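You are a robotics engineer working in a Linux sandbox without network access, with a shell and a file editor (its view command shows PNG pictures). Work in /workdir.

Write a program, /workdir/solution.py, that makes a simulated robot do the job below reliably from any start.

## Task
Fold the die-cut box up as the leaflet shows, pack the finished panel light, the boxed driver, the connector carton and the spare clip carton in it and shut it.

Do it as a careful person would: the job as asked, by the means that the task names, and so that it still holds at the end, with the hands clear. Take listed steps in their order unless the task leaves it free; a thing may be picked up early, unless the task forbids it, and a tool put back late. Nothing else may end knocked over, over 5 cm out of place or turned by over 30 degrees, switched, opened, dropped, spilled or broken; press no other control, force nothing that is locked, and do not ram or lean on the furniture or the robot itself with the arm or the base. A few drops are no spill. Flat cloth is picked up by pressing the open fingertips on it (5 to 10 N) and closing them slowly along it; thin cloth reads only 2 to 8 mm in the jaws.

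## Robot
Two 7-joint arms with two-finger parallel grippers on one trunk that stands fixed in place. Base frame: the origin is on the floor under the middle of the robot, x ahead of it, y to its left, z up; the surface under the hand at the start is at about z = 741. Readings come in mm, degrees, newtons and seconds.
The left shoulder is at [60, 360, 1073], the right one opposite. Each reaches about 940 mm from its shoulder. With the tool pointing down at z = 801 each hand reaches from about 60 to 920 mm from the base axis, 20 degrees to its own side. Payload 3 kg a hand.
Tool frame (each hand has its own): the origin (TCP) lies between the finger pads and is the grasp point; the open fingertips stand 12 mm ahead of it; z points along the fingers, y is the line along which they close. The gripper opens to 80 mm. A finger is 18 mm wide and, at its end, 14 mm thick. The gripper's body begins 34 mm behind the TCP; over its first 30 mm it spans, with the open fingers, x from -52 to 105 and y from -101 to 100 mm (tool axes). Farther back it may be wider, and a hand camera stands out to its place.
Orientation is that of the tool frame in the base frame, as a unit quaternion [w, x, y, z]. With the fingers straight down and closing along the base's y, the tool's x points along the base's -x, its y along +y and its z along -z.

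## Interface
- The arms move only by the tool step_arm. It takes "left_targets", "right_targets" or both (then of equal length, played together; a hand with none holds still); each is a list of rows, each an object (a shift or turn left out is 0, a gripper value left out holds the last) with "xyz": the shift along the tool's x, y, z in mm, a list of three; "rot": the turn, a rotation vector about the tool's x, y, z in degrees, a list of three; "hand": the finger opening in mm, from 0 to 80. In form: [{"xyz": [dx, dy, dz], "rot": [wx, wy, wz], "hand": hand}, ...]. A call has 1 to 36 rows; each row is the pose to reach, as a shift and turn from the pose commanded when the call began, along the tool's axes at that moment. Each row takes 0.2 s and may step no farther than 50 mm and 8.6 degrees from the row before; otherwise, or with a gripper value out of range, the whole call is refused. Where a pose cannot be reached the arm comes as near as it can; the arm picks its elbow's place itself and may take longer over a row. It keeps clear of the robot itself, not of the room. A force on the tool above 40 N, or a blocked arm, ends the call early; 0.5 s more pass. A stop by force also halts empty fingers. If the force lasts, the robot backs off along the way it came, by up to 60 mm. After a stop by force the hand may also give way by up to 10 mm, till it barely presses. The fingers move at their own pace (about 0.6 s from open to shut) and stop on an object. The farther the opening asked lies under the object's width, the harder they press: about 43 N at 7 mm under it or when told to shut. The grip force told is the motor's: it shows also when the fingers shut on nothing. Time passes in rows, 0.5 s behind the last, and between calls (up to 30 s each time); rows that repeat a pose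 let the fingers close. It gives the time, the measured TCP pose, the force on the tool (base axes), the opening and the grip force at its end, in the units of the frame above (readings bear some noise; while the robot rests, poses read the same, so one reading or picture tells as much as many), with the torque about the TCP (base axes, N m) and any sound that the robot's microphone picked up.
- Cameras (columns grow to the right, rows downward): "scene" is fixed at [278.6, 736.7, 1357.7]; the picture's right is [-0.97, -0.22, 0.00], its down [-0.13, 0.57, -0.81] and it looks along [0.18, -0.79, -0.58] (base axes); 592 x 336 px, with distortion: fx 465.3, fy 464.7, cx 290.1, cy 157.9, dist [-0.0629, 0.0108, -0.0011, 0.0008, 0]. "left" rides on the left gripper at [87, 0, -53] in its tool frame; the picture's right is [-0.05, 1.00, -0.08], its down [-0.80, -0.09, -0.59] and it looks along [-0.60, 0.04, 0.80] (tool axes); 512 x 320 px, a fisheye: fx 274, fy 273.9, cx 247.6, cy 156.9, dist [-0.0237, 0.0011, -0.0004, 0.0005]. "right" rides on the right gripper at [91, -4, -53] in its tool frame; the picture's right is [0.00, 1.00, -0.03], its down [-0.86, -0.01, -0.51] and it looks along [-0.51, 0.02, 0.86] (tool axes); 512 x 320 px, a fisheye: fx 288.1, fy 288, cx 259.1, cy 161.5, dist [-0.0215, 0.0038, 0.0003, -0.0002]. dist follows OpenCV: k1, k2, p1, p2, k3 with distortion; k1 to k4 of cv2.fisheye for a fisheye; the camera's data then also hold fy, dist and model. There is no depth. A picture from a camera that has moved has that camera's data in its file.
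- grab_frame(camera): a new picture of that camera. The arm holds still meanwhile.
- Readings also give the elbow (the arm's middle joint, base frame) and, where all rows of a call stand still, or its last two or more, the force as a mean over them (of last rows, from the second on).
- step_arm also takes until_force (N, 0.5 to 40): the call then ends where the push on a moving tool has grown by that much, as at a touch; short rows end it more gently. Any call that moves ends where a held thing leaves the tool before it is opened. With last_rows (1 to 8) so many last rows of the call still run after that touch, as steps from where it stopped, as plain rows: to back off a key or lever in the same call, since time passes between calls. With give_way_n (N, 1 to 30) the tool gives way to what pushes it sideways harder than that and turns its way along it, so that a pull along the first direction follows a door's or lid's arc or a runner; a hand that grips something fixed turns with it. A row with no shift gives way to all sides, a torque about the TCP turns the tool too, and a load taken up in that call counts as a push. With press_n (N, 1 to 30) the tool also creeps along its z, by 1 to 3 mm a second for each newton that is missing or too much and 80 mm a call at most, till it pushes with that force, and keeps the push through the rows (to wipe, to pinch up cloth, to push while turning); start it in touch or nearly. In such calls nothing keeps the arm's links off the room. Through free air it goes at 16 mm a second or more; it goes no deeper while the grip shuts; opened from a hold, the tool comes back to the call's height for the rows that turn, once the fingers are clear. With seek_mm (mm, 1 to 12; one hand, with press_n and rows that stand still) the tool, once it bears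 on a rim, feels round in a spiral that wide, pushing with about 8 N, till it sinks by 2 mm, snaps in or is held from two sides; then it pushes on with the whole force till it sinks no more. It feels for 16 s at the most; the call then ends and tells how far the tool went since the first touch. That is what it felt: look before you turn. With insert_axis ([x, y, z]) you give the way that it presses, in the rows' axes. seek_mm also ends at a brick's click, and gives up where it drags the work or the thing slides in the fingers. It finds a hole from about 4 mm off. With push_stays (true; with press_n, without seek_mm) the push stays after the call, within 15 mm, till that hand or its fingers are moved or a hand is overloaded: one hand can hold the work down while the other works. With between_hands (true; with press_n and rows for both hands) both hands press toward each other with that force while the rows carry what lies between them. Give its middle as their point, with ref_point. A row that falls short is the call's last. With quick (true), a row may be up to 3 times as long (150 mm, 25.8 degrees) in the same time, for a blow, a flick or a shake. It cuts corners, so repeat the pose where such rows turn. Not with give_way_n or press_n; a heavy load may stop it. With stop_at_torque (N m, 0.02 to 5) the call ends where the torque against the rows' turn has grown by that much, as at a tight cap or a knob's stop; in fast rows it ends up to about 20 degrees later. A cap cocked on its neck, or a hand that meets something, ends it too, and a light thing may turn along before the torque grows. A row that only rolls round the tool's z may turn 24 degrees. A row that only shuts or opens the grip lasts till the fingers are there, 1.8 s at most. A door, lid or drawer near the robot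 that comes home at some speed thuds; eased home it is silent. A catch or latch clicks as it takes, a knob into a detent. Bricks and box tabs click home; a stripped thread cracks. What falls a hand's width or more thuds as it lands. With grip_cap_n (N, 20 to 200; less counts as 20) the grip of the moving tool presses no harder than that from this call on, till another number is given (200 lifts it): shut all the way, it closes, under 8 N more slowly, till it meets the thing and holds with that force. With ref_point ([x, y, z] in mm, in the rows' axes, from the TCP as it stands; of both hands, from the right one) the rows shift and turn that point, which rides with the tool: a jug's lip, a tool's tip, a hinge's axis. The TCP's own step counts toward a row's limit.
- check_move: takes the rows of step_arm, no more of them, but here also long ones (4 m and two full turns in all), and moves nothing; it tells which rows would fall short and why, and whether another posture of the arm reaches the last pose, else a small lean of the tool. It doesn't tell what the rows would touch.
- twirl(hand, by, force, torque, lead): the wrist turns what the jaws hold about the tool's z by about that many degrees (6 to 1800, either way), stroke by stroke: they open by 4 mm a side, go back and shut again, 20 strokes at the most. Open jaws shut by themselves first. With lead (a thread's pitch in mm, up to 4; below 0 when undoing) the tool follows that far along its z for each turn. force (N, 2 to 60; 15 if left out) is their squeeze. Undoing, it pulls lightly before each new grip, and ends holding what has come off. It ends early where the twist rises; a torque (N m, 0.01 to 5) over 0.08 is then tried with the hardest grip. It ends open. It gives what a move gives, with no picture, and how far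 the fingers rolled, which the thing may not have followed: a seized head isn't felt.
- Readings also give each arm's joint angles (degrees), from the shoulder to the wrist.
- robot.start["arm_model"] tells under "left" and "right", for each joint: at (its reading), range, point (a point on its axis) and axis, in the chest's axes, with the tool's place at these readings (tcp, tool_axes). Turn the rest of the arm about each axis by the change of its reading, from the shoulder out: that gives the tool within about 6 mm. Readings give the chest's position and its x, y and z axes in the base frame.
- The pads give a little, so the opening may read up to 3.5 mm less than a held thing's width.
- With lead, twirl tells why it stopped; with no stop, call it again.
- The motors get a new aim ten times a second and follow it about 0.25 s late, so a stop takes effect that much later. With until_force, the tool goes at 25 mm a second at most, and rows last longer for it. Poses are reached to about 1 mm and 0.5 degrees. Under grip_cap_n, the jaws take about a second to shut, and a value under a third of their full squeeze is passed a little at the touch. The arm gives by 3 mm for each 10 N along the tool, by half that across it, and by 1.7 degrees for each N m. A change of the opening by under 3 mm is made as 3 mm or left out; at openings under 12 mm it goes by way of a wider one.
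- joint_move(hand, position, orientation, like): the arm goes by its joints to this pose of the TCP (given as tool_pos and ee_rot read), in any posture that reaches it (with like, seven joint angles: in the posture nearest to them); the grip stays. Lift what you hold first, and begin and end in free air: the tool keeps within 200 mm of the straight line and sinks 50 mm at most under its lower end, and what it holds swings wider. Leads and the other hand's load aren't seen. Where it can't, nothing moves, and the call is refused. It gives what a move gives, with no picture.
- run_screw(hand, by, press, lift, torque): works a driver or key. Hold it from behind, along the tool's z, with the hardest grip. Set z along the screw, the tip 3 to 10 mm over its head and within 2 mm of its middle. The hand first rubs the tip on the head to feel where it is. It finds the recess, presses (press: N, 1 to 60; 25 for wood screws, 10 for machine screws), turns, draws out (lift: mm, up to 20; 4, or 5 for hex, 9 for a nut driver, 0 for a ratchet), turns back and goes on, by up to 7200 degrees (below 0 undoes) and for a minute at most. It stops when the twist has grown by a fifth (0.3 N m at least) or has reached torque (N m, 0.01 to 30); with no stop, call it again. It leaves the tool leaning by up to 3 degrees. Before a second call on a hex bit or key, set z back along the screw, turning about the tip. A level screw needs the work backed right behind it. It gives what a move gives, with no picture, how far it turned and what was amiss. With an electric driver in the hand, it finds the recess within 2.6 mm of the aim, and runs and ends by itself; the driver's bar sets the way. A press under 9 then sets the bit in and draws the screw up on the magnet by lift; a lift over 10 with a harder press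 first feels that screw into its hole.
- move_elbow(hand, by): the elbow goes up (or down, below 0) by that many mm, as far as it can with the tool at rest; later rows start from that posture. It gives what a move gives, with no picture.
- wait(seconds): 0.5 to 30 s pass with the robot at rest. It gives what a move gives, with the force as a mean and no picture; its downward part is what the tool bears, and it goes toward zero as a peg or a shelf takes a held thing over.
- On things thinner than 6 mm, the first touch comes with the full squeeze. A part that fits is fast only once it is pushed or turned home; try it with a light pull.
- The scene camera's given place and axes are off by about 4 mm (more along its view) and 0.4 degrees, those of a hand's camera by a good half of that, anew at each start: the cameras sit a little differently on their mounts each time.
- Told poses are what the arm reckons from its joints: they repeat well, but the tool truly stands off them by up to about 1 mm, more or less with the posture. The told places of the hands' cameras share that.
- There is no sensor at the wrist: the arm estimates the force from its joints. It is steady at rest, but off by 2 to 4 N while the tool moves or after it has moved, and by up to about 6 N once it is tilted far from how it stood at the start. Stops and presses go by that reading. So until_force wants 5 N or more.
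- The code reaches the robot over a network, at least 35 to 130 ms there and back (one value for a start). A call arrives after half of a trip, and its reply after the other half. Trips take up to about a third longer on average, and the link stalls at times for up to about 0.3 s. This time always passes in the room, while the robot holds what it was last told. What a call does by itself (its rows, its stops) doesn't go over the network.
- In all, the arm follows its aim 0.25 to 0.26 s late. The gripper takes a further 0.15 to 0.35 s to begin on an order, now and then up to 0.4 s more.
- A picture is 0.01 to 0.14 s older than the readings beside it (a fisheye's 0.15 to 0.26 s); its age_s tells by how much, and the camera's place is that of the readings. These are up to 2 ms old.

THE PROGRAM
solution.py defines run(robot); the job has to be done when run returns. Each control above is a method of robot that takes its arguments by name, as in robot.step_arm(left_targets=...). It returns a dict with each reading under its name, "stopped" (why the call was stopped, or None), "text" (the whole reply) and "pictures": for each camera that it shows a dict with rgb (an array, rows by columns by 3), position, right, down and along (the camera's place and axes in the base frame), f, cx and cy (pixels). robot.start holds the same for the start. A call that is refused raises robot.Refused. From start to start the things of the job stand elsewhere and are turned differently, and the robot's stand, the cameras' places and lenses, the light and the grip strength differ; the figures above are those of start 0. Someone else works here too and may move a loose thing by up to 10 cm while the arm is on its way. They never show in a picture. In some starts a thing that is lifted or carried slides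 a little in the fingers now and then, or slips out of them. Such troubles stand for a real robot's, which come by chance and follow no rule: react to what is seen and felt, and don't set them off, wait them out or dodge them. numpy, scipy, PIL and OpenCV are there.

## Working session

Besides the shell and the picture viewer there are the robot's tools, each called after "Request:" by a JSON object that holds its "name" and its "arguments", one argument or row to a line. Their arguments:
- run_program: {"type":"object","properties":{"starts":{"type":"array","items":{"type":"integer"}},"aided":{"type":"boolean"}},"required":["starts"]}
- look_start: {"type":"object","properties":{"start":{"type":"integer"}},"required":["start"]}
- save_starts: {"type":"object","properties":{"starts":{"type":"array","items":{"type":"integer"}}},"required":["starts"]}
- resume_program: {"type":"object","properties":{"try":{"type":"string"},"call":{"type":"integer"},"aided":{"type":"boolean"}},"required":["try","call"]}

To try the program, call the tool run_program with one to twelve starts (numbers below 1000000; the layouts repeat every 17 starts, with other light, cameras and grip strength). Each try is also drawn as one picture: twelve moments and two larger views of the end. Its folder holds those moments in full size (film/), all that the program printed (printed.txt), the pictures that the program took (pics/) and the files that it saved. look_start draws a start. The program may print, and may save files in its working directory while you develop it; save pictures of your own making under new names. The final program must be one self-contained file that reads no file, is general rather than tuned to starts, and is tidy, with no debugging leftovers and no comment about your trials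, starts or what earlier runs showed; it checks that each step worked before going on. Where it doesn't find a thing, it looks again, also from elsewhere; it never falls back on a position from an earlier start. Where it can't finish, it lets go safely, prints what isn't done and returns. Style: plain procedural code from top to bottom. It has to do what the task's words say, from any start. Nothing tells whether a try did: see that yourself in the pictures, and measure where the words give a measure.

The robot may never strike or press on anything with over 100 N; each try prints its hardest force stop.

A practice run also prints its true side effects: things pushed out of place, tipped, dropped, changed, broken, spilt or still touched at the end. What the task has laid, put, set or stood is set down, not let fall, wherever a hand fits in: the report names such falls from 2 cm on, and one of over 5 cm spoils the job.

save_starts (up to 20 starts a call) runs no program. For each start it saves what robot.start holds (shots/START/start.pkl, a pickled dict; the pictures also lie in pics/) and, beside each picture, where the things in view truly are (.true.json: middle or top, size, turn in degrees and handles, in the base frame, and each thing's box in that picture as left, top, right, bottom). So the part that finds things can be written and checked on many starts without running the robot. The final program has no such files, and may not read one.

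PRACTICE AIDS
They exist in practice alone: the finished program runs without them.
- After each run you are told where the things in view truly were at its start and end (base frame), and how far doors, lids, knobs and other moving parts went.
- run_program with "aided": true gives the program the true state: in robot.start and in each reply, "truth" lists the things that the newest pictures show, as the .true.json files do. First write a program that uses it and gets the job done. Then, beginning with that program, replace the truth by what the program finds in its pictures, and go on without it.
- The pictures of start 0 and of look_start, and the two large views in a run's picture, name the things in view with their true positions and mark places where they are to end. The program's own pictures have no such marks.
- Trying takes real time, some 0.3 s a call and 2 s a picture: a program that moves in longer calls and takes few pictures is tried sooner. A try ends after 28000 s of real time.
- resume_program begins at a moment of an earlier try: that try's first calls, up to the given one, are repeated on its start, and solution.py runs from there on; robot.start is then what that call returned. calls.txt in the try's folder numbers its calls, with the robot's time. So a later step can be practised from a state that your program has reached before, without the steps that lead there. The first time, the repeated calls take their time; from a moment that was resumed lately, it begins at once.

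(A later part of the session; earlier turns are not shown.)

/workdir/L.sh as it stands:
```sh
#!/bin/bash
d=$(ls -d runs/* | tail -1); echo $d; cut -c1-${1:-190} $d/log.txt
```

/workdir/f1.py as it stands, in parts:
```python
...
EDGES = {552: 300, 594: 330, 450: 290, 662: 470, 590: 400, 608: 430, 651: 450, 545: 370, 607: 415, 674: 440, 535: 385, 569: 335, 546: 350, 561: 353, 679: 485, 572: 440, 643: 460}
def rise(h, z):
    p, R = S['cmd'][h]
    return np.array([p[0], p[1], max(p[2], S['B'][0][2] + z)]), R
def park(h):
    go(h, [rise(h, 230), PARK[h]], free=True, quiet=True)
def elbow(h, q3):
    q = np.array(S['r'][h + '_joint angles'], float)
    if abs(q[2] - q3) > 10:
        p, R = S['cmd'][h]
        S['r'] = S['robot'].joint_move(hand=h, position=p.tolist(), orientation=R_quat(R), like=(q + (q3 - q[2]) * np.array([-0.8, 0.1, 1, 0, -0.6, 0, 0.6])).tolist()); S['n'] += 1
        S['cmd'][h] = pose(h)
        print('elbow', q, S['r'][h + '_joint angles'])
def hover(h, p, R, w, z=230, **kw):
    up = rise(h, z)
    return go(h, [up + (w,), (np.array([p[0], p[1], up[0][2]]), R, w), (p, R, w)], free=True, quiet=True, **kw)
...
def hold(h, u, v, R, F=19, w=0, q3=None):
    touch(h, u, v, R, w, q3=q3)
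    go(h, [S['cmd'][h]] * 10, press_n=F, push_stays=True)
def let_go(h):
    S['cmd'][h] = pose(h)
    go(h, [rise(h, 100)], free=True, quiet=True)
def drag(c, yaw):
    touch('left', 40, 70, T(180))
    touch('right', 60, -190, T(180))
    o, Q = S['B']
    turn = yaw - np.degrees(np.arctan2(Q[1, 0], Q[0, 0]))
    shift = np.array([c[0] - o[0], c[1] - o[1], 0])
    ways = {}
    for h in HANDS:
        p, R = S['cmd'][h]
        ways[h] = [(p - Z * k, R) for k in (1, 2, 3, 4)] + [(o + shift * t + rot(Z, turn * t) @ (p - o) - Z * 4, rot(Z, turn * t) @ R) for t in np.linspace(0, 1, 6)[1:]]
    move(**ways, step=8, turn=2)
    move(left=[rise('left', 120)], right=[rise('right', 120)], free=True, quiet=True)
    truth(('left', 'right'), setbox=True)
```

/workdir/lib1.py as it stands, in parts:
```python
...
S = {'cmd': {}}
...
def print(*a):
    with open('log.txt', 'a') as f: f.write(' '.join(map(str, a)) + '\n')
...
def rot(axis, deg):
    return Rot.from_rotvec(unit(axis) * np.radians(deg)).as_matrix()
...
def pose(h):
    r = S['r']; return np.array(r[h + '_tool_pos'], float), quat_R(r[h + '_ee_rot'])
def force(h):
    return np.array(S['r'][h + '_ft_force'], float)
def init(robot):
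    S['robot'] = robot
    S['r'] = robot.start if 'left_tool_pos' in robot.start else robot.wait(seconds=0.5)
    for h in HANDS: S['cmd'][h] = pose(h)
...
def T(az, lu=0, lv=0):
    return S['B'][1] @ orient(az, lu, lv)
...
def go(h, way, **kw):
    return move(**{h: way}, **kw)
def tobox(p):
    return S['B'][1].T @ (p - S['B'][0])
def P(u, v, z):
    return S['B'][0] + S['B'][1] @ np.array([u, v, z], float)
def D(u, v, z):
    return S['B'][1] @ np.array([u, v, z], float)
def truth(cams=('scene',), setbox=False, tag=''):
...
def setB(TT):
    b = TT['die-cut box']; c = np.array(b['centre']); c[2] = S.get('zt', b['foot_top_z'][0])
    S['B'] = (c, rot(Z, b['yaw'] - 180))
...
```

```bash
cd /workdir && ./L.sh 150
```

```text
runs/027_start14
#7 22s l [-4.2, 117.2, 14.7] e [1.7, -1.0, 3.9] 0.4 F [2, -3, 6] w 0.0 27 q 28 49 -2 91 3 39 9 
#7 22s r [-43.8, -141.5, 15.0] e [1.4, 0.3, 3.9] 0.5 F [4, -3, 6] w 0.0 24 q 18 37 -2 115 4 26 27 
#10 TRUTH   [([622.0, -4.0, 748.0], 167.0, 0)]
#15 39s r [75.2, -24.1, 16.5] e [0.3, 0.7, -2.2] 0.7 F [-3, -6, 19] w 0.0 25 q -2 60 33 83 -17 47 -137 
#19 49s l [-141.4, 25.2, 13.2] e [-2.5, 0.3, -0.3] 0.5 F [-9, 1, 4] w 60.9 3 q 33 31 1 130 -7 16 -61 
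#20 50s l [-139.7, 25.1, 13.2] e [-3.8, 0.1, -0.3] 0.5 F [-13, 3, 8] w 61.2 4 q 33 31 1 130 -7 16 -61 
#21 51s l [-137.2, 25.6, 13.2] e [-4.2, 0.6, -0.3] 0.7 F [-15, 1, 7] w 61.4 4 q 32 31 1 129 -7 16 -61 
#22 52s l [-135.9, 25.7, 13.2] e [-5.3, 0.7, -0.3] 0.7 F [-18, 0, 8] w 61.6 4 q 32 31 1 129 -7 16 -61 
#23 55s l [-119.0, 26.3, 48.6] e [-4.2, 1.3, -0.6] 1.3 F [-15, 4, 4] w 61.8 6 q 30 27 3 127 -7 23 -63 
#24 TRUTH  rSi=42 [([632.0, -6.0, 748.0], 166.0, 0)]
#27 66s l [-99.3, 24.4, 40.9] e [-0.7, -0.6, -0.1] 0.2 F [1, -1, 0] w 0.0 24 q 43 31 -8 122 10 27 13 
#28 TRUTH held rSi=17 [([630.0, -5.0, 748.0], 166.0, 0)]
#30 70s l [-99.0, 24.8, 41.0] e [-0.4, -0.2, 0.0] 0.2 F [-1, 0, -1] w 0.0 25 q 43 31 -8 122 9 27 14 
#31 TRUTH held rSi=17 [([630.0, -5.0, 748.0], 166.0, 0)]
#33 74s l [-99.4, 24.4, 41.0] e [-0.8, -0.6, 0.0] 0.2 F [-1, -1, 1] w 0.0 24 q 44 31 -9 122 10 27 13 
#34 TRUTH held rSi=17 [([630.0, -5.0, 748.0], 166.0, 0)]
#38 TRUTH free rSi=17 [([630.0, -5.0, 748.0], 166.0, 0)]
#45 98s l [-64.5, 24.6, 15.3] e [0.8, -0.5, -2.0] 0.4 F [-5, 4, 19] w 0.0 24 q 32 38 0 113 26 26 -186 
#49 109s r [139.7, -25.1, 14.6] e [1.2, 0.0, 0.2] 0.3 F [7, -1, 1] w 60.9 2 q 6 69 28 60 -28 59 -42 
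#50 110s r [138.9, -26.3, 14.5] e [3.4, -1.1, 0.1] 0.5 F [11, -2, 1] w 61.6 5 q 5 68 28 61 -29 58 -41 
#51 111s r [138.1, -27.2, 15.2] e [5.1, -2.0, 0.8] 0.6 F [14, -2, 0] w 62.0 6 q 5 68 28 62 -29 58 -41 
#52 112s r [137.4, -27.8, 15.1] e [6.0, -2.6, 0.7] 0.6 F [15, -3, 1] w 62.0 6 q 5 67 27 62 -29 58 -41 
#53 114s r [116.0, -25.3, 49.7] e [-0.2, -0.1, -0.4] 0.2 F [0, -1, -1] w 60.3 0 q 3 61 29 70 -28 57 -39 
#54 TRUTH  lSi=7 rSi=17 [([625.0, -5.0, 748.0], 165.0, 0)]
#56 122s r [135.4, -26.6, 15.4] e [5.5, -1.5, 1.0] 0.6 F [13, 1, 1] w 62.0 6 q 5 67 27 63 -28 57 -41 
#57 123s r [134.7, -27.0, 15.4] e [6.4, -1.8, 1.0] 0.7 F [15, 0, 2] w 62.3 7 q 5 67 27 63 -28 57 -41 
#58 125s r [116.7, -27.0, 49.7] e [2.1, -1.8, -0.4] 0.4 F [9, -3, 1] w 61.2 3 q 4 60 28 71 -27 57 -39 
#59 TRUTH  lSi=52 rSi=17 [([624.0, -6.0, 748.0], 165.0, 0)]
#62 135s r [99.8, -25.7, 43.3] e [1.2, -0.7, 2.3] 0.4 F [5, -1, 4] w 0.0 27 q -2 61 38 77 -42 55 -120 
#63 TRUTH held lSi=129 rSi=17 [([624.0, -6.0, 748.0], 165.0, 0)]
#65 140s r [99.1, -24.8, 42.9] e [0.5, 0.2, 1.9] 0.4 F [4, -3, 4] w 0.0 27 q -3 62 39 77 -43 55 -120 
#66 TRUTH held lSi=131 rSi=17 [([624.0, -6.0, 748.0], 165.0, 0)]
#68 144s r [99.6, -24.7, 42.9] e [1.0, 0.3, 1.9] 0.3 F [6, -1, 2] w 0.0 27 q -3 62 38 77 -42 55 -120 
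#69 TRUTH held lSi=131 rSi=17 [([624.0, -6.0, 748.0], 165.0, 0)]
#73 TRUTH free lSi=72 rSi=17 [([625.0, -6.0, 748.0], 165.0, 0)]
#78 161s l [-79.8, 170.6, 14.6] e [0.1, 0.0, -0.1] 0.0 F [-3, 0, 8] w 0.0 24 q 53 40 -32 119 42 30 -24 
   TEXT ['right OOR: row 8 (row 8: the arm is stretched; short by 24.0 mm and 0.0 degrees)']
#80 166s r [144.8, 44.4, 208.6] e [43.0, -11.6, 175.6] 0.3 F [0, -1, -1] w 0.0 27 q 21 67 15 30 -14 83 -135 
   TEXT ['right OOR: row 1 (row 1: the arm is stretched; short by 13.0 mm and 0.0 degrees)']
#81 TRUTH held lSi=72 rSi=17 [([624.0, -6.0, 748.0], 165.0, 0)]
   TEXT ['right OOR: row 7 (row 7: the arm would meet the other arm; short by 7.0 mm and 0.0 degrees)']
#84 TRUTH free lSi=72 rSi=17 [([625.0, -6.0, 748.0], 165.0, 0)]
#86 176s r [102.3, -58.0, 33.2] e [0.4, -2.0, 0.2] 0.3 F [1, -6, 2] w 0.0 28 q -6 58 36 85 -41 50 -120 
#87 TRUTH held lBaEa=20 lSi=97 rSi=16 [([611.0, 51.0, 749.0], 169.0, 0)]
#90 TRUTH free lBaEa=16 lSi=72 rSi=16 [([598.0, 47.0, 748.0], 164.0, 0)]
#93 186s r [80.3, -250.0, 14.8] e [0.3, -0.0, -0.1] 0.1 F [-2, -2, 7] w 0.0 27 q -15 39 22 116 -29 29 -46 
#96 194s l [-101.7, 55.8, 33.9] e [0.2, -0.2, 0.9] 0.2 F [0, -1, -1] w 0.0 25 q 65 37 -32 121 38 31 -10 
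#97 TRUTH held lBaEa=16 rSi=16 [([598.0, 47.0, 748.0], 164.0, 0)]
#100 TRUTH free lBaEa=16 rSi=16 [([598.0, 47.0, 748.0], 164.0, 0)]
#102 204s l [-102.0, -55.6, 33.0] e [-0.1, 0.4, 0.0] 0.4 F [1, -1, 3] w 0.0 24 q 72 41 -31 113 36 35 2 
#103 TRUTH held lBaEa=16 lSi=72 rSi=16 [([598.0, 47.0, 748.0], 164.0, 0)]
#106 TRUTH free lBaEa=16 lSi=72 rSi=16 [([598.0, 47.0, 748.0], 164.0, 0)]
```

```bash
cd /workdir
cat > m.py <<'E'

def run(robot):
    init(robot)
    S['B'] = (np.array([625, -6, 746.0]), rot(Z, -15))
    truth(('right', 'scene'), setbox=True)
    go('right', [(P(150, -200, 130), S['cmd']['right'][1])], quiet=True, free=True)
    let_go('left')
    hold('left', 0, 170, T(90), 15, q3=5)
    h, s, t = 'right', 1, -1
    R = T(360)
    def at(a):
        c, n = np.cos(np.radians(a)), np.sin(np.radians(a))
        u0 = 119.5
        d = 1.5 + 9 * abs(c) + 15 * abs(n)
        return P(s * (u0 - 38 * n + d * c), t * (94.3 + 38 * c + d * n), 28), R, 0
    hover(h, at(0)[0] + D(25, 0, 0), R, 0, 95)
    for a in range(0, 181, 15):
        go(h, [at(a)], step=5)
        truth((h,), tag=a)
    go(h, [at(a) for a in np.linspace(180, 75, 7)] + [(at(75)[0] + Z * 60, R)], quiet=True, free=True)
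    truth((h, 'scene'), tag='free')
E
cat lib1.py f1.py f2.py m.py > solution.py; sed -n 70,76p runs/027_start14/calls.txt
```

```text
70 145.4 s step_arm
71 146.7 s step_arm
72 146.8 s grab_frame
73 146.8 s grab_frame
74 149.4 s step_arm
75 150.7 s step_arm
76 156.6 s step_arm
```

Request:
{"name": "resume_program", "arguments": {
  "try": "runs/027_start14",
  "call": 73,
  "aided": true
}}

```text
start 14: the program ran to its end; ended at 184 s after 39 calls; force stops 1, the hardest at 40 N; side effects: pz box front is still touched; picture: runs/028_start14/film.png
truly, at the start (base frame, mm): die-cut box middle [679.0, -60.0, 748.0], turned 178.0 degrees; finished panel light middle [672.0, 352.0, 835.0], turned 1.0 degrees; die-cut box inside top [679.0, -62.0, 750.0], turned 178.0 degrees; boxed driver middle [908.0, -394.0, 758.0], turned -175.0 degrees; connector carton middle [882.0, -334.0, 757.0], turned 29.0 degrees; spare clip carton middle [660.0, -492.0, 757.0], turned 32.0 degrees; die-cut box right front ear middle [538.0, 68.0, 748.0], turned to -0.0 degrees (shut 90.0, open 0.0); die-cut box right side middle [533.0, -55.0, 748.0], turned to 0.0 degrees (shut 90.0, open 0.0); die-cut box right lid wing middle [535.0, -302.0, 748.0], turned to 0.0 degrees (shut 90.0, open 0.0); die-cut box front wall middle [683.0, 64.0, 748.0], turned to -0.0 degrees (shut 90.0, open 0.0); die-cut box wall top middle [685.0, 94.0, 748.0], turned to -0.0 degrees (shut 90.0, open 0.0); die-cut box inner wall middle [686.0, 123.0, 748.0], turned to -0.0 degrees (shut 90.0, open 0.0); spring clip middle [599.0, 345.0, 835.0], turned to -0.0 degrees (shut 0.0, open 140.0); die-cut box lid flap middle [667.0, -418.0, 748.0], turned to 0.0 degrees (shut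 90.0, open 0.0); die-cut box right back ear middle [529.0, -179.0, 748.0], turned to 0.0 degrees (shut 90.0, open 0.0); die-cut box lid middle [671.0, -303.0, 748.0], turned to 0.0 degrees (shut 90.0, open 0.0)
truly, at the end (base frame, mm): die-cut box middle [581.0, 48.0, 748.0], turned 159.0 degrees; finished panel light middle [672.0, 352.0, 835.0], turned 1.0 degrees; die-cut box inside top [580.0, 46.0, 750.0], turned 159.0 degrees; boxed driver middle [908.0, -394.0, 758.0], turned -175.0 degrees; connector carton middle [882.0, -334.0, 757.0], turned 29.0 degrees; spare clip carton middle [660.0, -492.0, 757.0], turned 32.0 degrees; die-cut box wall top middle [636.0, 192.0, 748.0], turned to 0.1 degrees (shut 90.0, open 0.0); die-cut box front wall middle [625.0, 164.0, 748.0], turned to 0.0 degrees (shut 90.0, open 0.0); die-cut box inner wall middle [647.0, 219.0, 748.0], turned to 0.1 degrees (shut 90.0, open 0.0); die-cut box left back ear middle [651.0, -111.0, 775.0], turned to 9.2 degrees (shut 90.0, open 0.0); die-cut box left front ear middle [744.0, 117.0, 773.0], turned to 0.9 degrees (shut 90.0, open 0.0); die-cut box left lid wing middle [618.0, -231.0, 748.0], turned to 0.1 degrees (shut 90.0, open 0.0); die-cut box left side middle [700.0, 2.0, 774.0], turned to 71.6 degrees (shut 90.0, open 0.0); die-cut box back wall middle [536.0, -68.0, 748.0], turned to -0.1 degrees (shut 90.0, open 0.0); die-cut box right front ear middle [490.0, 216.0, 756.0], turned to -0.0 degrees (shut 90.0, open 0.0); die-cut box lid middle [493.0, -179.0, 748.0], turned to 0.1 degrees (shut 90.0, open 0.0)
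truly, parts that move: die-cut box right front ear turns from 90 (shut) to 0 (open) degrees: -0 at the start, -0 to -0 on the way, -0 at the end; die-cut box right side turns from 90 (shut) to 0 (open) degrees: 0 at the start, 0 to 42 on the way, 16.6 at the end; die-cut box right lid wing turns from 90 (shut) to 0 (open) degrees: 0 at the start, 0 to 0 on the way, 0 at the end; die-cut box front wall turns from 90 (shut) to 0 (open) degrees: -0 at the start, -0 to 0.9 on the way, 0 at the end; die-cut box wall top turns from 90 (shut) to 0 (open) degrees: -0 at the start, -0.2 to 0.1 on the way, 0.1 at the end; die-cut box inner wall turns from 90 (shut) to 0 (open) degrees: -0 at the start, -0 to 0.2 on the way, 0.1 at the end; spring clip turns from 0 (shut) to 140 (open) degrees: -0 at the start, -0 to -0 on the way, -0 at the end; die-cut box lid flap turns from 90 (shut) to 0 (open) degrees: 0 at the start, 0 to 0 on the way, 0 at the end
```

```bash
cd /workdir && ./L.sh 110
```

```text
runs/028_start14
#2 TRUTH  lSi=72 rSi=17 [([625.0, -6.0, 748.0], 165.0, 0)]
elbow [  42.6   36.4  -26.   105.7   22.1   42.8 -100.2] [16.1, 33.0, 2.5, 106.5, -2.8, 40.6, -84.5]
#9 161s l [1.0, 170.3, 14.7] e [0.2, 0.1, -0.2] 0.2 F [-7, 0, 15] w 0.0 24 q 15 43 2 103 -3 32 -84 
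#11 166s r [130.2, -132.9, 29.7] e [0.2, -0.6, 1.7] 0.7 F [3, -3, 4] w 0.0 27 q -15 56 37 91 -42 47 -125 
#12 TRUTH 0 lBaEa=4 lSi=89 [([625.0, -6.0, 748.0], 165.0, 0)]
#13 167s r [122.5, -133.1, 29.3] e [-0.7, 1.5, 1.3] 0.7 F [4, 1, 3] w 0.0 27 q -15 55 37 93 -42 46 -124 
#14 TRUTH 15 lBaEa=10 lSi=96 [([625.0, -6.0, 748.0], 165.0, 0)]
#15 168s r [115.2, -135.6, 28.9] e [0.2, 0.0, 0.9] 0.7 F [6, 0, 1] w 0.0 27 q -16 54 37 95 -43 45 -123 
#16 TRUTH 30 lBaEa=15 lSi=98 [([622.0, -6.0, 748.0], 164.0, 0)]
#17 169s r [107.3, -136.3, 29.3] e [1.6, -2.0, 1.3] 0.7 F [7, -5, 3] w 0.0 27 q -16 53 37 97 -43 44 -122 
#18 TRUTH 45 lBaEa=15 lSi=100 [([619.0, -3.0, 749.0], 163.0, 0)]
#19 170s r [99.7, -135.1, 29.9] e [3.6, -5.4, 1.9] 0.8 F [8, -12, 6] w 0.0 27 q -16 52 37 98 -43 44 -121 
#20 TRUTH 60 BaWa=-2 Li=2 lBaEa=17 lSi=102 [([616.0, 0.0, 749.0], 162.0, 0)]
#21 171s r [92.8, -131.0, 30.5] e [5.2, -9.1, 2.5] 0.9 F [8, -22, 8] w 0.0 28 q -15 51 37 99 -43 44 -120 
#22 TRUTH 75 BaWa=-4 Li=3 lBaEa=20 lSi=105 [([615.0, 4.0, 750.0], 161.0, 1)]
#23 172s r [87.3, -120.5, 31.1] e [5.8, -9.7, 3.1] 0.6 F [0, -1, 0] w 0.0 0 q -15 52 38 99 -44 44 -119 STOP in
#24 TRUTH 90 lBaEa=11 lSi=85 [([599.0, 26.0, 748.0], 159.0, 0)]
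#25 174s r [78.5, -102.1, 28.8] e [0.4, 0.1, 0.8] 0.3 F [1, -3, 2] w 0.0 0 q -13 53 38 97 -44 45 -118 
#26 TRUTH 105 lBaEa=10 lSi=79 [([585.0, 42.0, 748.0], 160.0, 0)]
#27 176s r [78.0, -91.8, 28.7] e [0.9, -0.1, 0.7] 0.1 F [0, 0, -1] w 0.0 0 q -12 54 38 96 -44 46 -117 
#28 TRUTH 120 lBaEa=9 lSi=77 [([582.0, 48.0, 748.0], 159.0, 0)]
#29 178s r [79.2, -80.3, 27.7] e [-0.4, 0.1, -0.3] 0.1 F [1, -1, 0] w 0.0 0 q -10 55 38 94 -44 47 -117 
#30 TRUTH 135 lBaEa=9 lSi=77 [([582.0, 48.0, 748.0], 159.0, 0)]
#31 179s r [86.2, -70.2, 28.1] e [0.2, -0.4, 0.1] 0.1 F [2, -1, 0] w 0.0 0 q -9 56 38 90 -43 48 -118 
#32 TRUTH 150 lBaEa=9 lSi=76 [([582.0, 48.0, 748.0], 159.0, 0)]
#33 180s r [96.2, -61.4, 28.2] e [0.1, -0.2, 0.2] 0.1 F [2, -2, 0] w 0.0 0 q -8 58 38 87 -43 50 -119 
#34 TRUTH 165 lBaEa=9 lSi=76 [([582.0, 48.0, 748.0], 159.0, 0)]
#35 182s r [108.7, -56.2, 27.7] e [-0.3, 0.1, -0.3] 0.1 F [1, -1, 0] w 0.0 0 q -6 60 37 83 -42 51 -120 
#36 TRUTH 180 lBaEa=9 lSi=76 [([582.0, 48.0, 748.0], 159.0, 0)]
#39 TRUTH free lBaEa=9 lSi=72 [([581.0, 48.0, 748.0], 159.0, 0)]
```

```bash
cd /workdir
cat > f2.py <<'E'

def edge_lift(h, hinge, out, width, R, N=11, top=42, w=60):
    hinge, out = P(*hinge, 0), D(*out, 0)
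    R = rot(np.cross(out, Z), -3) @ R
    c = hinge + out * (width + 5) - R @ [0, w / 2 * np.sign(R[:, 1] @ out), 12.4]
    hover(h, c + Z * 90, R, w, 80); elbow(h, 35 if h == 'right' else 5)
    hover(h, c + Z * 7, R, w, 80)
    go(h, [(c - Z * 5, R, w)], until_force=5, step=1.5, quiet=True)
    p0 = S['cmd'][h][0] if S['r']['stopped'] else c + Z
    w0 = S['r'][h + '_grip_width']
    d = 5 + 0.35 * N
    for attempt in range(4):
        for i in range(4):
            go(h, [(p0, R, w)] * (i == 0) + [(p0 - out * d, R, w)], step=1.2)
            lag = (pose(h)[0] - S['cmd'][h][0]) @ out
            load = (force(h) @ out + lag / 0.33) / 2
            if load > N - 2: break
            d += min(3, (N - load) * 0.5)
        at = lambda t: (p0 - out * (d + width * (1 - np.cos(np.radians(t)))) + Z * width * np.sin(np.radians(t)), R, w)
        go(h, [at(x) for x in np.linspace(0, top, 7)[1:]])
        ok = S['r'][h + '_grip_width'] - w0 > 0.35
        truth((h,))
        if ok: break
        go(h, [(at(20)[0] + out * (d + 2), R, w), (p0 + Z * 3, R, w), (p0 + Z * 1.5, R, w), (p0, R, w)], step=8, quiet=True)
    p = p0 - out * (d - lag + width + 2) + Z * (width - 12)
    go(h, [(p, R, w)], step=6)
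    truth((h,))
    go(h, [(p + out * width * 0.8, R, w), (p + out * width * 0.8 + Z * 35, R, w)], step=15, free=True, quiet=True)
    truth((h, 'scene'), tag='free', setbox=True)

def sweep_pose(hinge, out, width, R, t):
    c, n = np.cos(np.radians(t)), np.sin(np.radians(t))
    r = width if t < 90 else width - 13
    z = max(1.5 + r * n - 1.5 * c - (13 + 10 * c if t < 90 else 0), 4)
    return P(*hinge, z + 12.4) + D(*out, 0) * (r * c + 1.5 * n + 9), R, 0

def sweep(h, hinge, out, width, R, tops, back=80):
    at = lambda t: sweep_pose(hinge, out, width, R, t)
    hover(h, at(30)[0], R, 0, 80)
    last = 30
    for top in tops:
        go(h, [at(t) for t in np.linspace(last, top, int((top - last) / 9) + 2)])
        truth((h,), tag='held')
        go(h, [at(t) for t in np.linspace(top, back, 5)], quiet=True)
        last = back
    go(h, [at(65), (at(65)[0] + Z * 45, R)], quiet=True, free=True)
    truth((h, 'scene'), tag='free', setbox=True)

def fold_side(s):
    h, o = ('right', 'left') if s > 0 else ('left', 'right')
    if s < 0: hold(o, 75, -25, T(350, 12, -12), q3=40)
    else: hold(o, -65, 25, T(20, 0, 12), q3=5)
    edge_lift(h, (119.5 * s, -25 * s), (s, 0), 53.3, T(180 + 90 * s))
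    sweep(h, (119.5 * s, -25 * s), (s, 0), 53.3, T(180 if s < 0 else 360), (145, 145))
    go(h, [(P(150 * s, -200 * s, 230), S['cmd'][h][1])], quiet=True, free=True)
    let_go(o)

def fold_ear(s, t):
    h = 'left' if t > 0 else 'right'
    R = T(180 - 90 * t, 3 * s, 0)
    hinge = P(119.5 * s, 94.3 * t, 1.5)
    def at(a, w):
        Q = rot(-R[:, 2], a * s * t)
        return hinge - R[:, 2] * 40 + Q @ D(0, 38 * t, 0), Q @ R, w
    hover(h, at(0, 0)[0] + D(6 * s, 0, 0), R, 56, 95)
    go(h, [at(0, 20), at(0, 5)])
    go(h, [at(a, 5) for a in np.linspace(0, 120, 16)])
    truth((h,), tag='held')
    go(h, [at(a, 5) for a in np.linspace(120, 64, 8)] + [at(60, 30)] * 3 + [(at(60, 30)[0] + Z * 45, at(60, 30)[1])], quiet=True)
    truth((h,), tag='free')
    R = T(180 - 90 * t)
    hover(h, P(111 * s, 140 * t, 36), R, 70, 80)
    go(h, [(P(111 * s, 65 * t, 36), R, 70)], step=12)
    truth((h,), tag='pushed')
    go(h, [(P(123 * s, 56 * t, 36), R, 70)], step=8, quiet=True)
    go(h, [(P(123 * s, 56 * t, 36), R, 7)])
    truth((h,), tag='pinched')
    go(h, [(P(123 * s, 56 * t, 36), R, 70)], quiet=True)
    go(h, [(P(111 * s, 65 * t, 36), R, 70), (P(111 * s, 115 * t, 36), R, 70), (P(111 * s, 115 * t, 95), R, 70)], quiet=True, free=True, step=20)
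    truth((h, 'scene'), tag='free', setbox=True)
E
cat > m.py <<'E'

def run(robot):
    init(robot)
    TT = {t['name']: t for t in robot.start['truth']}
    setB(TT)
    edge = EDGES[int(S['B'][0][0])]
    c = max(edge + 125, 480), min(20, TT['finished panel light']['centre'][1] - 320)
    park('left'); park('right')
    for i in range(3):
        drag(c, -9)
        if np.linalg.norm(S['B'][0][:2] - c) < 12 and abs(S['B'][1][1, 0] + 0.15) < 0.05: break
    park('left')
    fold_side(-1)
    fold_side(1)
    park('left')
    hold('right', 0, -170, T(270), 15, q3=10)
    fold_ear(1, 1); fold_ear(-1, 1)
    hold('left', 0, 140, T(90), 15, q3=5)
    let_go('right')
    fold_ear(1, -1); fold_ear(-1, -1)
E
cat lib1.py f1.py f2.py m.py > solution.py
```

```text
(no output)
```

Request:
{"name": "run_program", "arguments": {
  "starts": [12],
  "aided": true
}}

```text
start 12: the program crashed; ended at 76 s after 41 calls; force stops 0; side effects: none; picture: runs/029_start12/film.png
truly, at the start (base frame, mm): die-cut box middle [546.0, 13.0, 733.0], turned 170.0 degrees; finished panel light middle [522.0, 382.0, 820.0], turned 4.0 degrees; die-cut box inside top [545.0, 11.0, 734.0], turned 170.0 degrees; boxed driver middle [453.0, -428.0, 742.0], turned -17.0 degrees; connector carton middle [631.0, -510.0, 741.0], turned -179.0 degrees; spare clip carton middle [709.0, -329.0, 741.0], turned -95.0 degrees; die-cut box right side middle [402.0, 37.0, 733.0], turned to 0.0 degrees (shut 90.0, open 0.0); die-cut box right front ear middle [423.0, 159.0, 733.0], turned to 0.0 degrees (shut 90.0, open 0.0); die-cut box front wall middle [567.0, 135.0, 733.0], turned to -0.0 degrees (shut 90.0, open 0.0); die-cut box wall top middle [572.0, 165.0, 733.0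], turned to -0.0 degrees (shut 90.0, open 0.0); die-cut box inner wall middle [577.0, 194.0, 733.0], turned to -0.0 degrees (shut 90.0, open 0.0); die-cut box right back ear middle [381.0, -85.0, 733.0], turned to 0.0 degrees (shut 90.0, open 0.0); die-cut box back wall middle [525.0, -110.0, 733.0], turned to -0.0 degrees (shut 90.0, open 0.0); die-cut box lid middle [505.0, -227.0, 733.0], turned to 0.0 degrees (shut 90.0, open 0.0); die-cut box lid flap middle [486.0, -340.0, 733.0], turned to 0.0 degrees (shut 90.0, open 0.0); spring clip middle [450.0, 371.0, 819.0], turned to -0.0 degrees (shut 0.0, open 140.0)
truly, at the end (base frame, mm): die-cut box middle [489.0, 22.0, 733.0], turned 169.0 degrees; finished panel light middle [522.0, 382.0, 820.0], turned 4.0 degrees; die-cut box inside top [489.0, 20.0, 734.0], turned 169.0 degrees; boxed driver middle [453.0, -428.0, 742.0], turned -17.0 degrees; connector carton middle [631.0, -510.0, 741.0], turned -179.0 degrees; spare clip carton middle [709.0, -329.0, 741.0], turned -95.0 degrees; die-cut box left side middle [633.0, -5.0, 733.0], turned to 1.3 degrees (shut 90.0, open 0.0); die-cut box left back ear middle [610.0, -126.0, 733.0], turned to 0.1 degrees (shut 90.0, open 0.0); die-cut box back wall middle [466.0, -100.0, 733.0], turned to 0.0 degrees (shut 90.0, open 0.0); die-cut box left front ear middle [655.0, 116.0, 733.0], turned to 0.0 degrees (shut 90.0, open 0.0); die-cut box front wall middle [512.0, 144.0, 733.0], turned to 0.0 degrees (shut 90.0, open 0.0); die-cut box right side middle [365.0, 45.0, 759.0], turned to 75.0 degrees (shut 90.0, open 0.0); die-cut box wall top middle [517.0, 173.0, 733.0], turned to -0.0 degrees (shut 90.0, open 0.0); die-cut box right front ear middle [387.0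, 166.0, 758.0], turned to -0.4 degrees (shut 90.0, open 0.0); die-cut box right back ear middle [342.0, -77.0, 758.0], turned to -0.4 degrees (shut 90.0, open 0.0); die-cut box inner wall middle [523.0, 202.0, 733.0], turned to -0.0 degrees (shut 90.0, open 0.0)
truly, parts that move: die-cut box right side turns from 90 (shut) to 0 (open) degrees: 0 at the start, 0 to 140.6 on the way, 75 at the end; die-cut box right front ear turns from 90 (shut) to 0 (open) degrees: 0 at the start, -10.5 to 0 on the way, -0.4 at the end; die-cut box front wall turns from 90 (shut) to 0 (open) degrees: -0 at the start, -0 to -0 on the way, 0 at the end; die-cut box wall top turns from 90 (shut) to 0 (open) degrees: -0 at the start, -0 to -0 on the way, -0 at the end; die-cut box inner wall turns from 90 (shut) to 0 (open) degrees: -0 at the start, -0 to -0 on the way, -0 at the end; die-cut box right back ear turns from 90 (shut) to 0 (open) degrees: 0 at the start, -10.5 to 0 on the way, -0.4 at the end; die-cut box back wall turns from 90 (shut) to 0 (open) degrees: -0 at the start, -0 to -0 on the way, 0 at the end; die-cut box lid turns from 90 (shut) to 0 (open) degrees: 0 at the start, 0 to 0 on the way, 0 at the end
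Traceback (most recent call last):
  File "solution.py", line 255, in run
    fold_side(1)
    ~~~~~~~~~^^^
  File "solution.py", line 213, in fold_side
    else: hold(o, -65, 25, T(20, 0, 12), q3=5)
          ~~~~^^^^^^^^^^^^^^^^^^^^^^^^^^^^^^^^
  File "solution.py", line 144, in hold
    touch(h, u, v, R, w, q3=q3)
    ~~~~~^^^^^^^^^^^^^^^^^^^^^^
  File "solution.py", line 140, in touch
    hover(h, P(u, v, 100), R, w, z); elbow(h, q3)
                                     ~~~~~^^^^^^^
  File "solution.py", line 130, in elbow
    S['r'] = S['robot'].joint_move(hand=h, position=p.tolist(), orientation=R_quat(R), like=(q + (q3 - q[2]) * np.array([-0.8, 0.1, 1, 0, -0.6, 0, 0.6])).tolist()); S['n'] += 1
             ~~~~~~~~~~~~~~~~~~~~~^^^^^^^^^^^^^^^^^^^^^^^^^^^^^^^^^^^^^^^^^^^^^^^^^^^^^^^^^^^^^^^^^^^^^^^^^^^^^^^^^^^^^^^^^^^^^^^^^^^^^^^^^^^^^^^^^^^^^^^^^^^^^^^^^
Refused: it found no way there; nothing moved
```

```bash
cd /workdir && ./L.sh 130
```

```text
runs/029_start12
#7 21s l [-24.6, 67.0, 15.5] e [2.8, 0.5, 4.0] 0.4 F [4, 1, 6] w 0.0 21 q 32 35 -1 124 1 20 20 
#7 21s r [-0.5, -193.5, 15.6] e [2.4, 0.2, 3.8] 0.5 F [2, -3, 7] w 0.0 21 q 18 29 2 136 -6 13 36 
#10 TRUTH   [([489.0, 20.0, 733.0], 170.0, 0)]
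#15 36s r [75.2, -24.0, 17.1] e [0.4, 0.6, -2.1] 0.3 F [-3, -8, 18] w 0.0 21 q -4 50 35 110 -20 31 -120 
#19 46s l [-141.7, 25.5, 13.8] e [-2.2, 1.0, 0.1] 0.4 F [-5, -1, 1] w 60.4 1 q 44 24 -2 150 -16 2 -41 
#20 47s l [-140.1, 25.8, 13.9] e [-3.3, 1.2, 0.2] 0.5 F [-10, 2, 3] w 61.1 3 q 44 24 -2 150 -16 2 -41 
#21 49s l [-126.1, 26.4, 48.0] e [-3.0, 1.9, -1.4] 0.7 F [-8, 2, 0] w 61.4 4 q 39 18 2 150 -14 9 -44 
#22 TRUTH  rSi=40 [([493.0, 21.0, 733.0], 169.0, 0)]
#23 51s l [-86.5, 24.8, 54.6] e [-1.7, 0.2, -0.4] 0.4 F [-5, 0, 1] w 60.7 2 q 34 20 4 144 -13 12 -48 
#24 TRUTH  rSi=90 [([493.0, 21.0, 733.0], 169.0, 0)]
#27 TRUTH free rSi=44 [([493.0, 21.0, 733.0], 169.0, 0)]
#29 61s l [-97.9, 25.6, 41.1] e [-1.5, 0.6, 2.9] 0.4 F [-9, 1, 8] w 0.0 21 q 43 22 -2 144 2 13 28 
#30 TRUTH held rBaEa=-10 rFrEa=-10 rSi=140 [([493.0, 21.0, 733.0], 169.0, 0)]
#32 65s l [-97.7, 25.2, 40.7] e [-1.4, 0.2, 2.5] 0.4 F [-8, 0, 9] w 0.0 21 q 43 22 -2 144 2 13 28 
#33 TRUTH held rBaEa=-10 rFrEa=-10 rSi=141 [([493.0, 21.0, 733.0], 169.0, 0)]
#37 TRUTH free rSi=75 [([493.0, 21.0, 733.0], 169.0, 0)]
   TEXT ['left OOR: row 20 (row 20: the arm would meet the other arm; short by 3.0 mm and 3.0 degrees)']
```

```bash
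cd /workdir && python3 - <<'E'
s=open('f1.py').read()
a=s.index('def hover');b=s.index('def drag')
s=s[:a]+'''SIDE = {'left': 1, 'right': -1}
def aside(h):
    S['cmd'][h] = pose(h)
    p, R = rise(h, 100)
    u, v, z = tobox(p)
    s = SIDE[h]
    go(h, [(p, R), (P(u, s * max(s * v, 135), z + 20), R), (P(np.clip(u, -60, 60), s * max(s * v, 230), 235), R)], free=True, quiet=True)
def hover(h, p, R, w, z=100, q3=None):
    up = rise(h, z)
    u, v, _ = tobox(p)
    s = SIDE[h]
    way = [up + (w,)]
    if tobox(up[0])[2] > 200: way.append((P(u, s * max(s * v, 135), z + 30), R, w))
    way.append((P(u, v, z), R, w))
    if q3 is not None:
        go(h, way, free=True, quiet=True); elbow(h, q3); way = []
    return go(h, way + [(p, R, w)], free=True, quiet=True)
def touch(h, u, v, R, w=0, q3=None):
    cs = [R @ [x, y, 12.4] for x in (-9, 9) for y in (-w / 2 - 14, w / 2 + 14)]
    low = Z * min(c[2] for c in cs)
    hover(h, P(u, v, 9) - low, R, w, q3=q3)
    go(h, [(P(u, v, -4) - low, R, w)], until_force=5, step=1.5, quiet=True)
def hold(h, u, v, R, F=19, w=0, q3=None):
    touch(h, u, v, R, w, q3=q3)
    go(h, [S['cmd'][h]] * 10, press_n=F, push_stays=True, quiet=True)
'''+s[b:]
s=s.replace("""        S['r'] = S['robot'].joint_move(""","""        try: S['r'] = S['robot'].joint_move(""").replace("        S['cmd'][h] = pose(h)\n        print('elbow', q, S['r'][h + '_joint angles'])","        except S['robot'].Refused as e: print(e)\n        S['cmd'][h] = pose(h)\n        print('elbow', q[2], S['r'][h + '_joint angles'][2])")
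open('f1.py','w').write(s)
s=open('f2.py').read()
s=s.replace("""    hover(h, c + Z * 90, R, w, 80); elbow(h, 35 if h == 'right' else 5)
    hover(h, c + Z * 7, R, w, 80)
""","""    hover(h, c + Z * 7, R, w, 90, 35 if h == 'right' else 5)
""").replace("""    go(h, [(P(150 * s, -200 * s, 230), S['cmd'][h][1])], quiet=True, free=True)
    let_go(o)""","    aside(h); aside(o)")
open('f2.py','w').write(s)
s=open('m.py').read()
s=s.replace("    park('left')\n    fold_side(-1)","    aside('left')\n    fold_side(-1)").replace("    park('left')\n    hold","    hold").replace("""    hold('left', 0, 140, T(90), 15, q3=5)
    let_go('right')""","""    hold('left', 0, 140, T(90), 15, q3=5)
    aside('right')""")
open('m.py','w').write(s)
E
cat lib1.py f1.py f2.py m.py > solution.py
```

```text
(no output)
```

Request:
{"name": "run_program", "arguments": {
  "starts": [12],
  "aided": true
}}

```text
start 12: the program ran to its end; ended at 241 s after 150 calls; force stops 0; side effects: pz box front is still touched; picture: runs/030_start12/film.png
truly, at the start (base frame, mm): die-cut box middle [546.0, 13.0, 733.0], turned 170.0 degrees; finished panel light middle [522.0, 382.0, 820.0], turned 4.0 degrees; die-cut box inside top [545.0, 11.0, 734.0], turned 170.0 degrees; boxed driver middle [453.0, -428.0, 742.0], turned -17.0 degrees; connector carton middle [631.0, -510.0, 741.0], turned -179.0 degrees; spare clip carton middle [709.0, -329.0, 741.0], turned -95.0 degrees; die-cut box right side middle [402.0, 37.0, 733.0], turned to 0.0 degrees (shut 90.0, open 0.0); die-cut box right front ear middle [423.0, 159.0, 733.0], turned to 0.0 degrees (shut 90.0, open 0.0); die-cut box front wall middle [567.0, 135.0, 733.0], turned to -0.0 degrees (shut 90.0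, open 0.0); die-cut box wall top middle [572.0, 165.0, 733.0], turned to -0.0 degrees (shut 90.0, open 0.0); die-cut box inner wall middle [577.0, 194.0, 733.0], turned to -0.0 degrees (shut 90.0, open 0.0); die-cut box right back ear middle [381.0, -85.0, 733.0], turned to 0.0 degrees (shut 90.0, open 0.0); die-cut box back wall middle [525.0, -110.0, 733.0], turned to -0.0 degrees (shut 90.0, open 0.0); die-cut box lid middle [505.0, -227.0, 733.0], turned to 0.0 degrees (shut 90.0, open 0.0); die-cut box lid flap middle [486.0, -340.0, 733.0], turned to 0.0 degrees (shut 90.0, open 0.0); spring clip middle [450.0, 371.0, 819.0], turned to -0.0 degrees (shut 0.0, open 140.0)
truly, at the end (base frame, mm): die-cut box middle [495.0, 20.0, 733.0], turned 171.0 degrees; die-cut box inside top [494.0, 19.0, 734.0], turned 171.0 degrees; boxed driver middle [453.0, -428.0, 742.0], turned -17.0 degrees; connector carton middle [631.0, -510.0, 741.0], turned -179.0 degrees; spare clip carton middle [709.0, -329.0, 741.0], turned -95.0 degrees; die-cut box wall top middle [519.0, 173.0, 733.0], turned to 0.2 degrees (shut 90.0, open 0.0); die-cut box front wall middle [514.0, 143.0, 733.0], turned to -0.0 degrees (shut 90.0, open 0.0); die-cut box inner wall middle [524.0, 202.0, 733.0], turned to 0.0 degrees (shut 90.0, open 0.0); die-cut box right back ear middle [383.0, -55.0, 766.0], turned to 93.1 degrees (shut 90.0, open 0.0); die-cut box right front ear middle [413.0, 135.0, 766.0], turned to 78.2 degrees (shut 90.0, open 0.0); die-cut box left front ear middle [611.0, 103.0, 768.0], turned to 79.2 degrees (shut 90.0, open 0.0); die-cut box right side middle [370.0, 41.0, 759.0], turned to 74.8 degrees (shut 90.0, open 0.0); die-cut box back wall middle [475.0, -102.0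, 733.0], turned to 0.0 degrees (shut 90.0, open 0.0); die-cut box right lid wing middle [321.0, -202.0, 733.0], turned to 0.0 degrees (shut 90.0, open 0.0); die-cut box left side middle [622.0, 0.0, 758.0], turned to 70.1 degrees (shut 90.0, open 0.0); die-cut box lid middle [456.0, -220.0, 733.0], turned to -0.0 degrees (shut 90.0, open 0.0)
truly, parts that move: die-cut box right side turns from 90 (shut) to 0 (open) degrees: 0 at the start, 0 to 140.1 on the way, 74.8 at the end; die-cut box right front ear turns from 90 (shut) to 0 (open) degrees: 0 at the start, -9.6 to 172 on the way, 78.2 at the end; die-cut box front wall turns from 90 (shut) to 0 (open) degrees: -0 at the start, -0 to 0.1 on the way, -0 at the end; die-cut box wall top turns from 90 (shut) to 0 (open) degrees: -0 at the start, -0 to 0.2 on the way, 0.2 at the end; die-cut box inner wall turns from 90 (shut) to 0 (open) degrees: -0 at the start, -0 to -0 on the way, 0 at the end; die-cut box right back ear turns from 90 (shut) to 0 (open) degrees: 0 at the start, -9.5 to 172 on the way, 93.1 at the end; die-cut box back wall turns from 90 (shut) to 0 (open) degrees: -0 at the start, -0.3 to 0.1 on the way, 0 at the end; die-cut box lid turns from 90 (shut) to 0 (open) degrees: 0 at the start, 0 to 0.3 on the way, -0 at the end
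```

```bash
cd /workdir && ./L.sh 130 | tail -n +16
```

```text
#33 TRUTH free rSi=45 [([492.0, 22.0, 733.0], 170.0, 0)]
#35 67s l [-97.9, 25.1, 42.0] e [-1.6, 0.1, 3.8] 0.2 F [-8, 1, 8] w 0.0 22 q 49 22 -6 144 9 13 24 
#36 TRUTH held rBaEa=-9 rFrEa=-9 rSi=140 [([492.0, 22.0, 733.0], 170.0, 0)]
#38 71s l [-98.4, 25.0, 41.0] e [-2.1, -0.0, 2.8] 0.6 F [-9, 3, 9] w 0.0 22 q 48 22 -5 144 9 13 23 
#39 TRUTH held rBaEa=-10 rFrEa=-10 rSi=140 [([492.0, 22.0, 733.0], 170.0, 0)]
#43 TRUTH free rSi=75 [([492.0, 22.0, 733.0], 170.0, 0)]
elbow -22.7 4.2
#54 101s r [139.8, -25.2, 15.4] e [0.2, 0.0, 0.6] 0.2 F [1, -1, -2] w 59.7 0 q 8 51 23 96 -25 40 -35 
#55 102s r [138.5, -25.2, 15.6] e [1.9, -0.0, 0.8] 0.2 F [6, 0, -3] w 60.7 2 q 8 51 23 96 -25 40 -35 
#56 103s r [137.5, -26.1, 15.7] e [3.5, -0.9, 0.9] 0.3 F [9, -1, -3] w 61.4 4 q 8 50 23 97 -26 39 -34 
#57 105s r [123.2, -26.9, 51.0] e [2.9, -1.7, 0.5] 0.4 F [8, -6, -1] w 61.1 4 q 7 45 25 101 -24 40 -34 
#58 TRUTH  lSi=44 rSi=75 [([487.0, 22.0, 733.0], 170.0, 0)]
#59 107s r [86.3, -25.8, 57.1] e [4.1, -0.6, 1.0] 0.2 F [10, -2, 2] w 60.4 2 q 7 41 26 108 -24 38 -31 
#60 TRUTH  lSi=90 rSi=75 [([486.0, 21.0, 733.0], 170.0, 0)]
#63 TRUTH free lSi=43 rSi=75 [([486.0, 21.0, 733.0], 170.0, 0)]
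#65 116s r [99.2, -23.9, 42.3] e [2.8, 1.1, 4.1] 0.5 F [8, 0, 5] w 0.0 16 q -3 48 37 107 -45 40 -108 
#66 TRUTH held lBaEa=-6 lFrEa=-6 lSi=138 rSi=75 [([487.0, 21.0, 733.0], 170.0, 0)]
#68 120s r [99.4, -24.4, 41.8] e [3.1, 0.6, 3.6] 0.5 F [7, 0, 7] w 0.0 16 q -2 48 37 107 -44 40 -108 
#69 TRUTH held lBaEa=-7 lFrEa=-7 lSi=139 rSi=75 [([487.0, 21.0, 733.0], 170.0, 0)]
#73 TRUTH free lSi=74 rSi=75 [([487.0, 21.0, 733.0], 170.0, 0)]
elbow 121.4 96.8
#82 144s l [120.4, 132.3, 41.0] e [-1.2, 0.0, -0.4] 0.3 F [-1, -1, 1] w 5.9 0 q 28 39 -6 108 8 35 -83 
#83 149s l [87.1, 76.0, 41.9] e [-1.6, 0.7, -1.3] 0.4 F [0, 1, 1] w 5.9 0 q 35 37 -7 113 9 33 41 
#84 TRUTH held lFrEa=116 lSi=80 [([487.0, 21.0, 733.0], 170.0, 0)]
#86 TRUTH free lFrEa=59 lSi=74 [([487.0, 21.0, 733.0], 170.0, 0)]
#88 157s l [110.7, 64.9, 36.0] e [-0.3, -0.1, 0.0] 0.1 F [-1, 0, 0] w 70.0 0 q 15 41 12 108 -15 31 -61 
#89 TRUTH pushed lFrEa=128 lSi=71 [([487.0, 21.0, 733.0], 170.0, 0)]
#91 159s l [121.2, 56.0, 35.5] e [-1.8, -0.0, -0.5] 0.5 F [-4, 2, 2] w 10.6 12 q 15 42 13 105 -15 33 -61 
#92 TRUTH pinched lFrEa=172 lSi=84 [([488.0, 21.0, 733.0], 170.0, 0)]
#96 TRUTH free lFrEa=79 lSi=72 [([494.0, 21.0, 733.0], 168.0, 0)]
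#98 168s l [-122.0, 131.5, 40.8] e [-0.4, -0.8, -0.6] 0.3 F [0, 0, -1] w 5.9 0 q 18 18 4 155 -30 4 -49 
#99 172s l [-88.6, 74.9, 42.5] e [0.1, -0.4, -0.7] 0.3 F [1, 1, 0] w 5.9 0 q -6 26 31 143 -55 17 -146 
#100 TRUTH held rFrEa=116 rSi=80 [([494.0, 21.0, 733.0], 168.0, 0)]
#102 TRUTH free rFrEa=58 rSi=75 [([494.0, 21.0, 733.0], 168.0, 0)]
#104 180s l [-110.7, 64.6, 36.5] e [0.3, -0.4, 0.5] 0.2 F [1, -1, -1] w 70.0 0 q 16 22 14 148 -27 11 -44 
#105 TRUTH pushed rFrEa=126 rSi=72 [([494.0, 20.0, 733.0], 168.0, 0)]
#107 182s l [-120.8, 55.9, 36.6] e [2.2, -0.1, 0.6] 0.5 F [5, -2, 1] w 10.6 12 q 19 21 13 149 -28 10 -42 
#108 TRUTH pinched rFrEa=172 rSi=84 [([493.0, 21.0, 733.0], 168.0, 0)]
#112 TRUTH free rFrEa=78 rSi=72 [([488.0, 23.0, 733.0], 170.0, 0)]
elbow 23.1 8.3
#120 200s r [121.8, -132.5, 41.4] e [0.2, -0.2, -0.0] 0.3 F [0, -3, 0] w 5.0 1 q -90 -80 106 112 86 74 -100 
#121 204s r [89.0, -75.6, 43.1] e [0.2, -0.3, -0.1] 0.3 F [0, -4, 1] w 5.0 1 q -85 -81 105 110 87 75 26 
#122 TRUTH held lBaEa=117 lFrEa=79 lSi=80 rFrEa=78 rSi=72 [([489.0, 23.0, 733.0], 170.0, 0)]
#124 TRUTH free lBaEa=59 lFrEa=79 lSi=75 rFrEa=78 [([489.0, 23.0, 733.0], 170.0, 0)]
#126 212s r [110.0, -65.1, 36.3] e [-1.0, -0.1, 0.3] 0.2 F [-1, -1, 1] w 70.0 1 q -87 -81 107 106 86 70 -92 
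#127 TRUTH pushed lBaEa=126 lFrEa=79 lSi=72 rFrEa=78 rSi=72 [([489.0, 23.0, 733.0], 170.0, 0)]
#129 214s r [121.9, -56.0, 36.0] e [-1.1, 0.0, 0.0] 0.2 F [-4, -1, 1] w 10.2 11 q -90 -81 107 103 85 71 -91 
#130 TRUTH pinched lBaEa=172 lFrEa=79 lSi=86 rFrEa=78 rSi=72 [([491.0, 22.0, 733.0], 170.0, 0)]
#134 TRUTH free lBaEa=80 lFrEa=79 lSi=70 rFrEa=78 rSi=72 [([495.0, 20.0, 733.0], 171.0, 0)]
#136 222s r [-121.3, -132.1, 41.9] e [0.3, 0.2, 0.5] 0.3 F [-2, -2, 0] w 4.6 1 q -46 -73 108 146 96 63 -92 
#137 226s r [-88.9, -74.9, 44.1] e [-0.1, 0.4, 0.9] 0.3 F [0, -2, 1] w 5.0 1 q -51 -80 106 136 95 68 -208 
#138 TRUTH held lBaEa=80 lFrEa=79 lSi=70 rBaEa=117 rFrEa=78 rSi=80 [([495.0, 20.0, 733.0], 171.0, 0)]
#140 TRUTH free lFrEa=79 lSi=70 rBaEa=59 rFrEa=78 rSi=75 [([495.0, 20.0, 733.0], 171.0, 0)]
#142 235s r [-110.8, -64.4, 36.5] e [0.2, 0.6, 0.5] 0.4 F [0, -3, 0] w 69.6 1 q -51 -77 107 135 93 68 -86 
#143 TRUTH pushed lFrEa=79 lSi=70 rBaEa=129 rFrEa=78 rSi=73 [([495.0, 20.0, 733.0], 171.0, 0)]
#145 237s r [-120.6, -56.0, 36.7] e [2.4, 0.0, 0.7] 0.5 F [4, -1, 0] w 10.9 15 q -49 -76 107 135 93 67 -84 
#146 TRUTH pinched lFrEa=79 lSi=70 rBaEa=172 rFrEa=78 rSi=83 [([495.0, 20.0, 733.0], 171.0, 0)]
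#150 TRUTH free lFrEa=79 lSi=70 rBaEa=93 rFrEa=78 rSi=75 [([495.0, 20.0, 733.0], 171.0, 0)]
```

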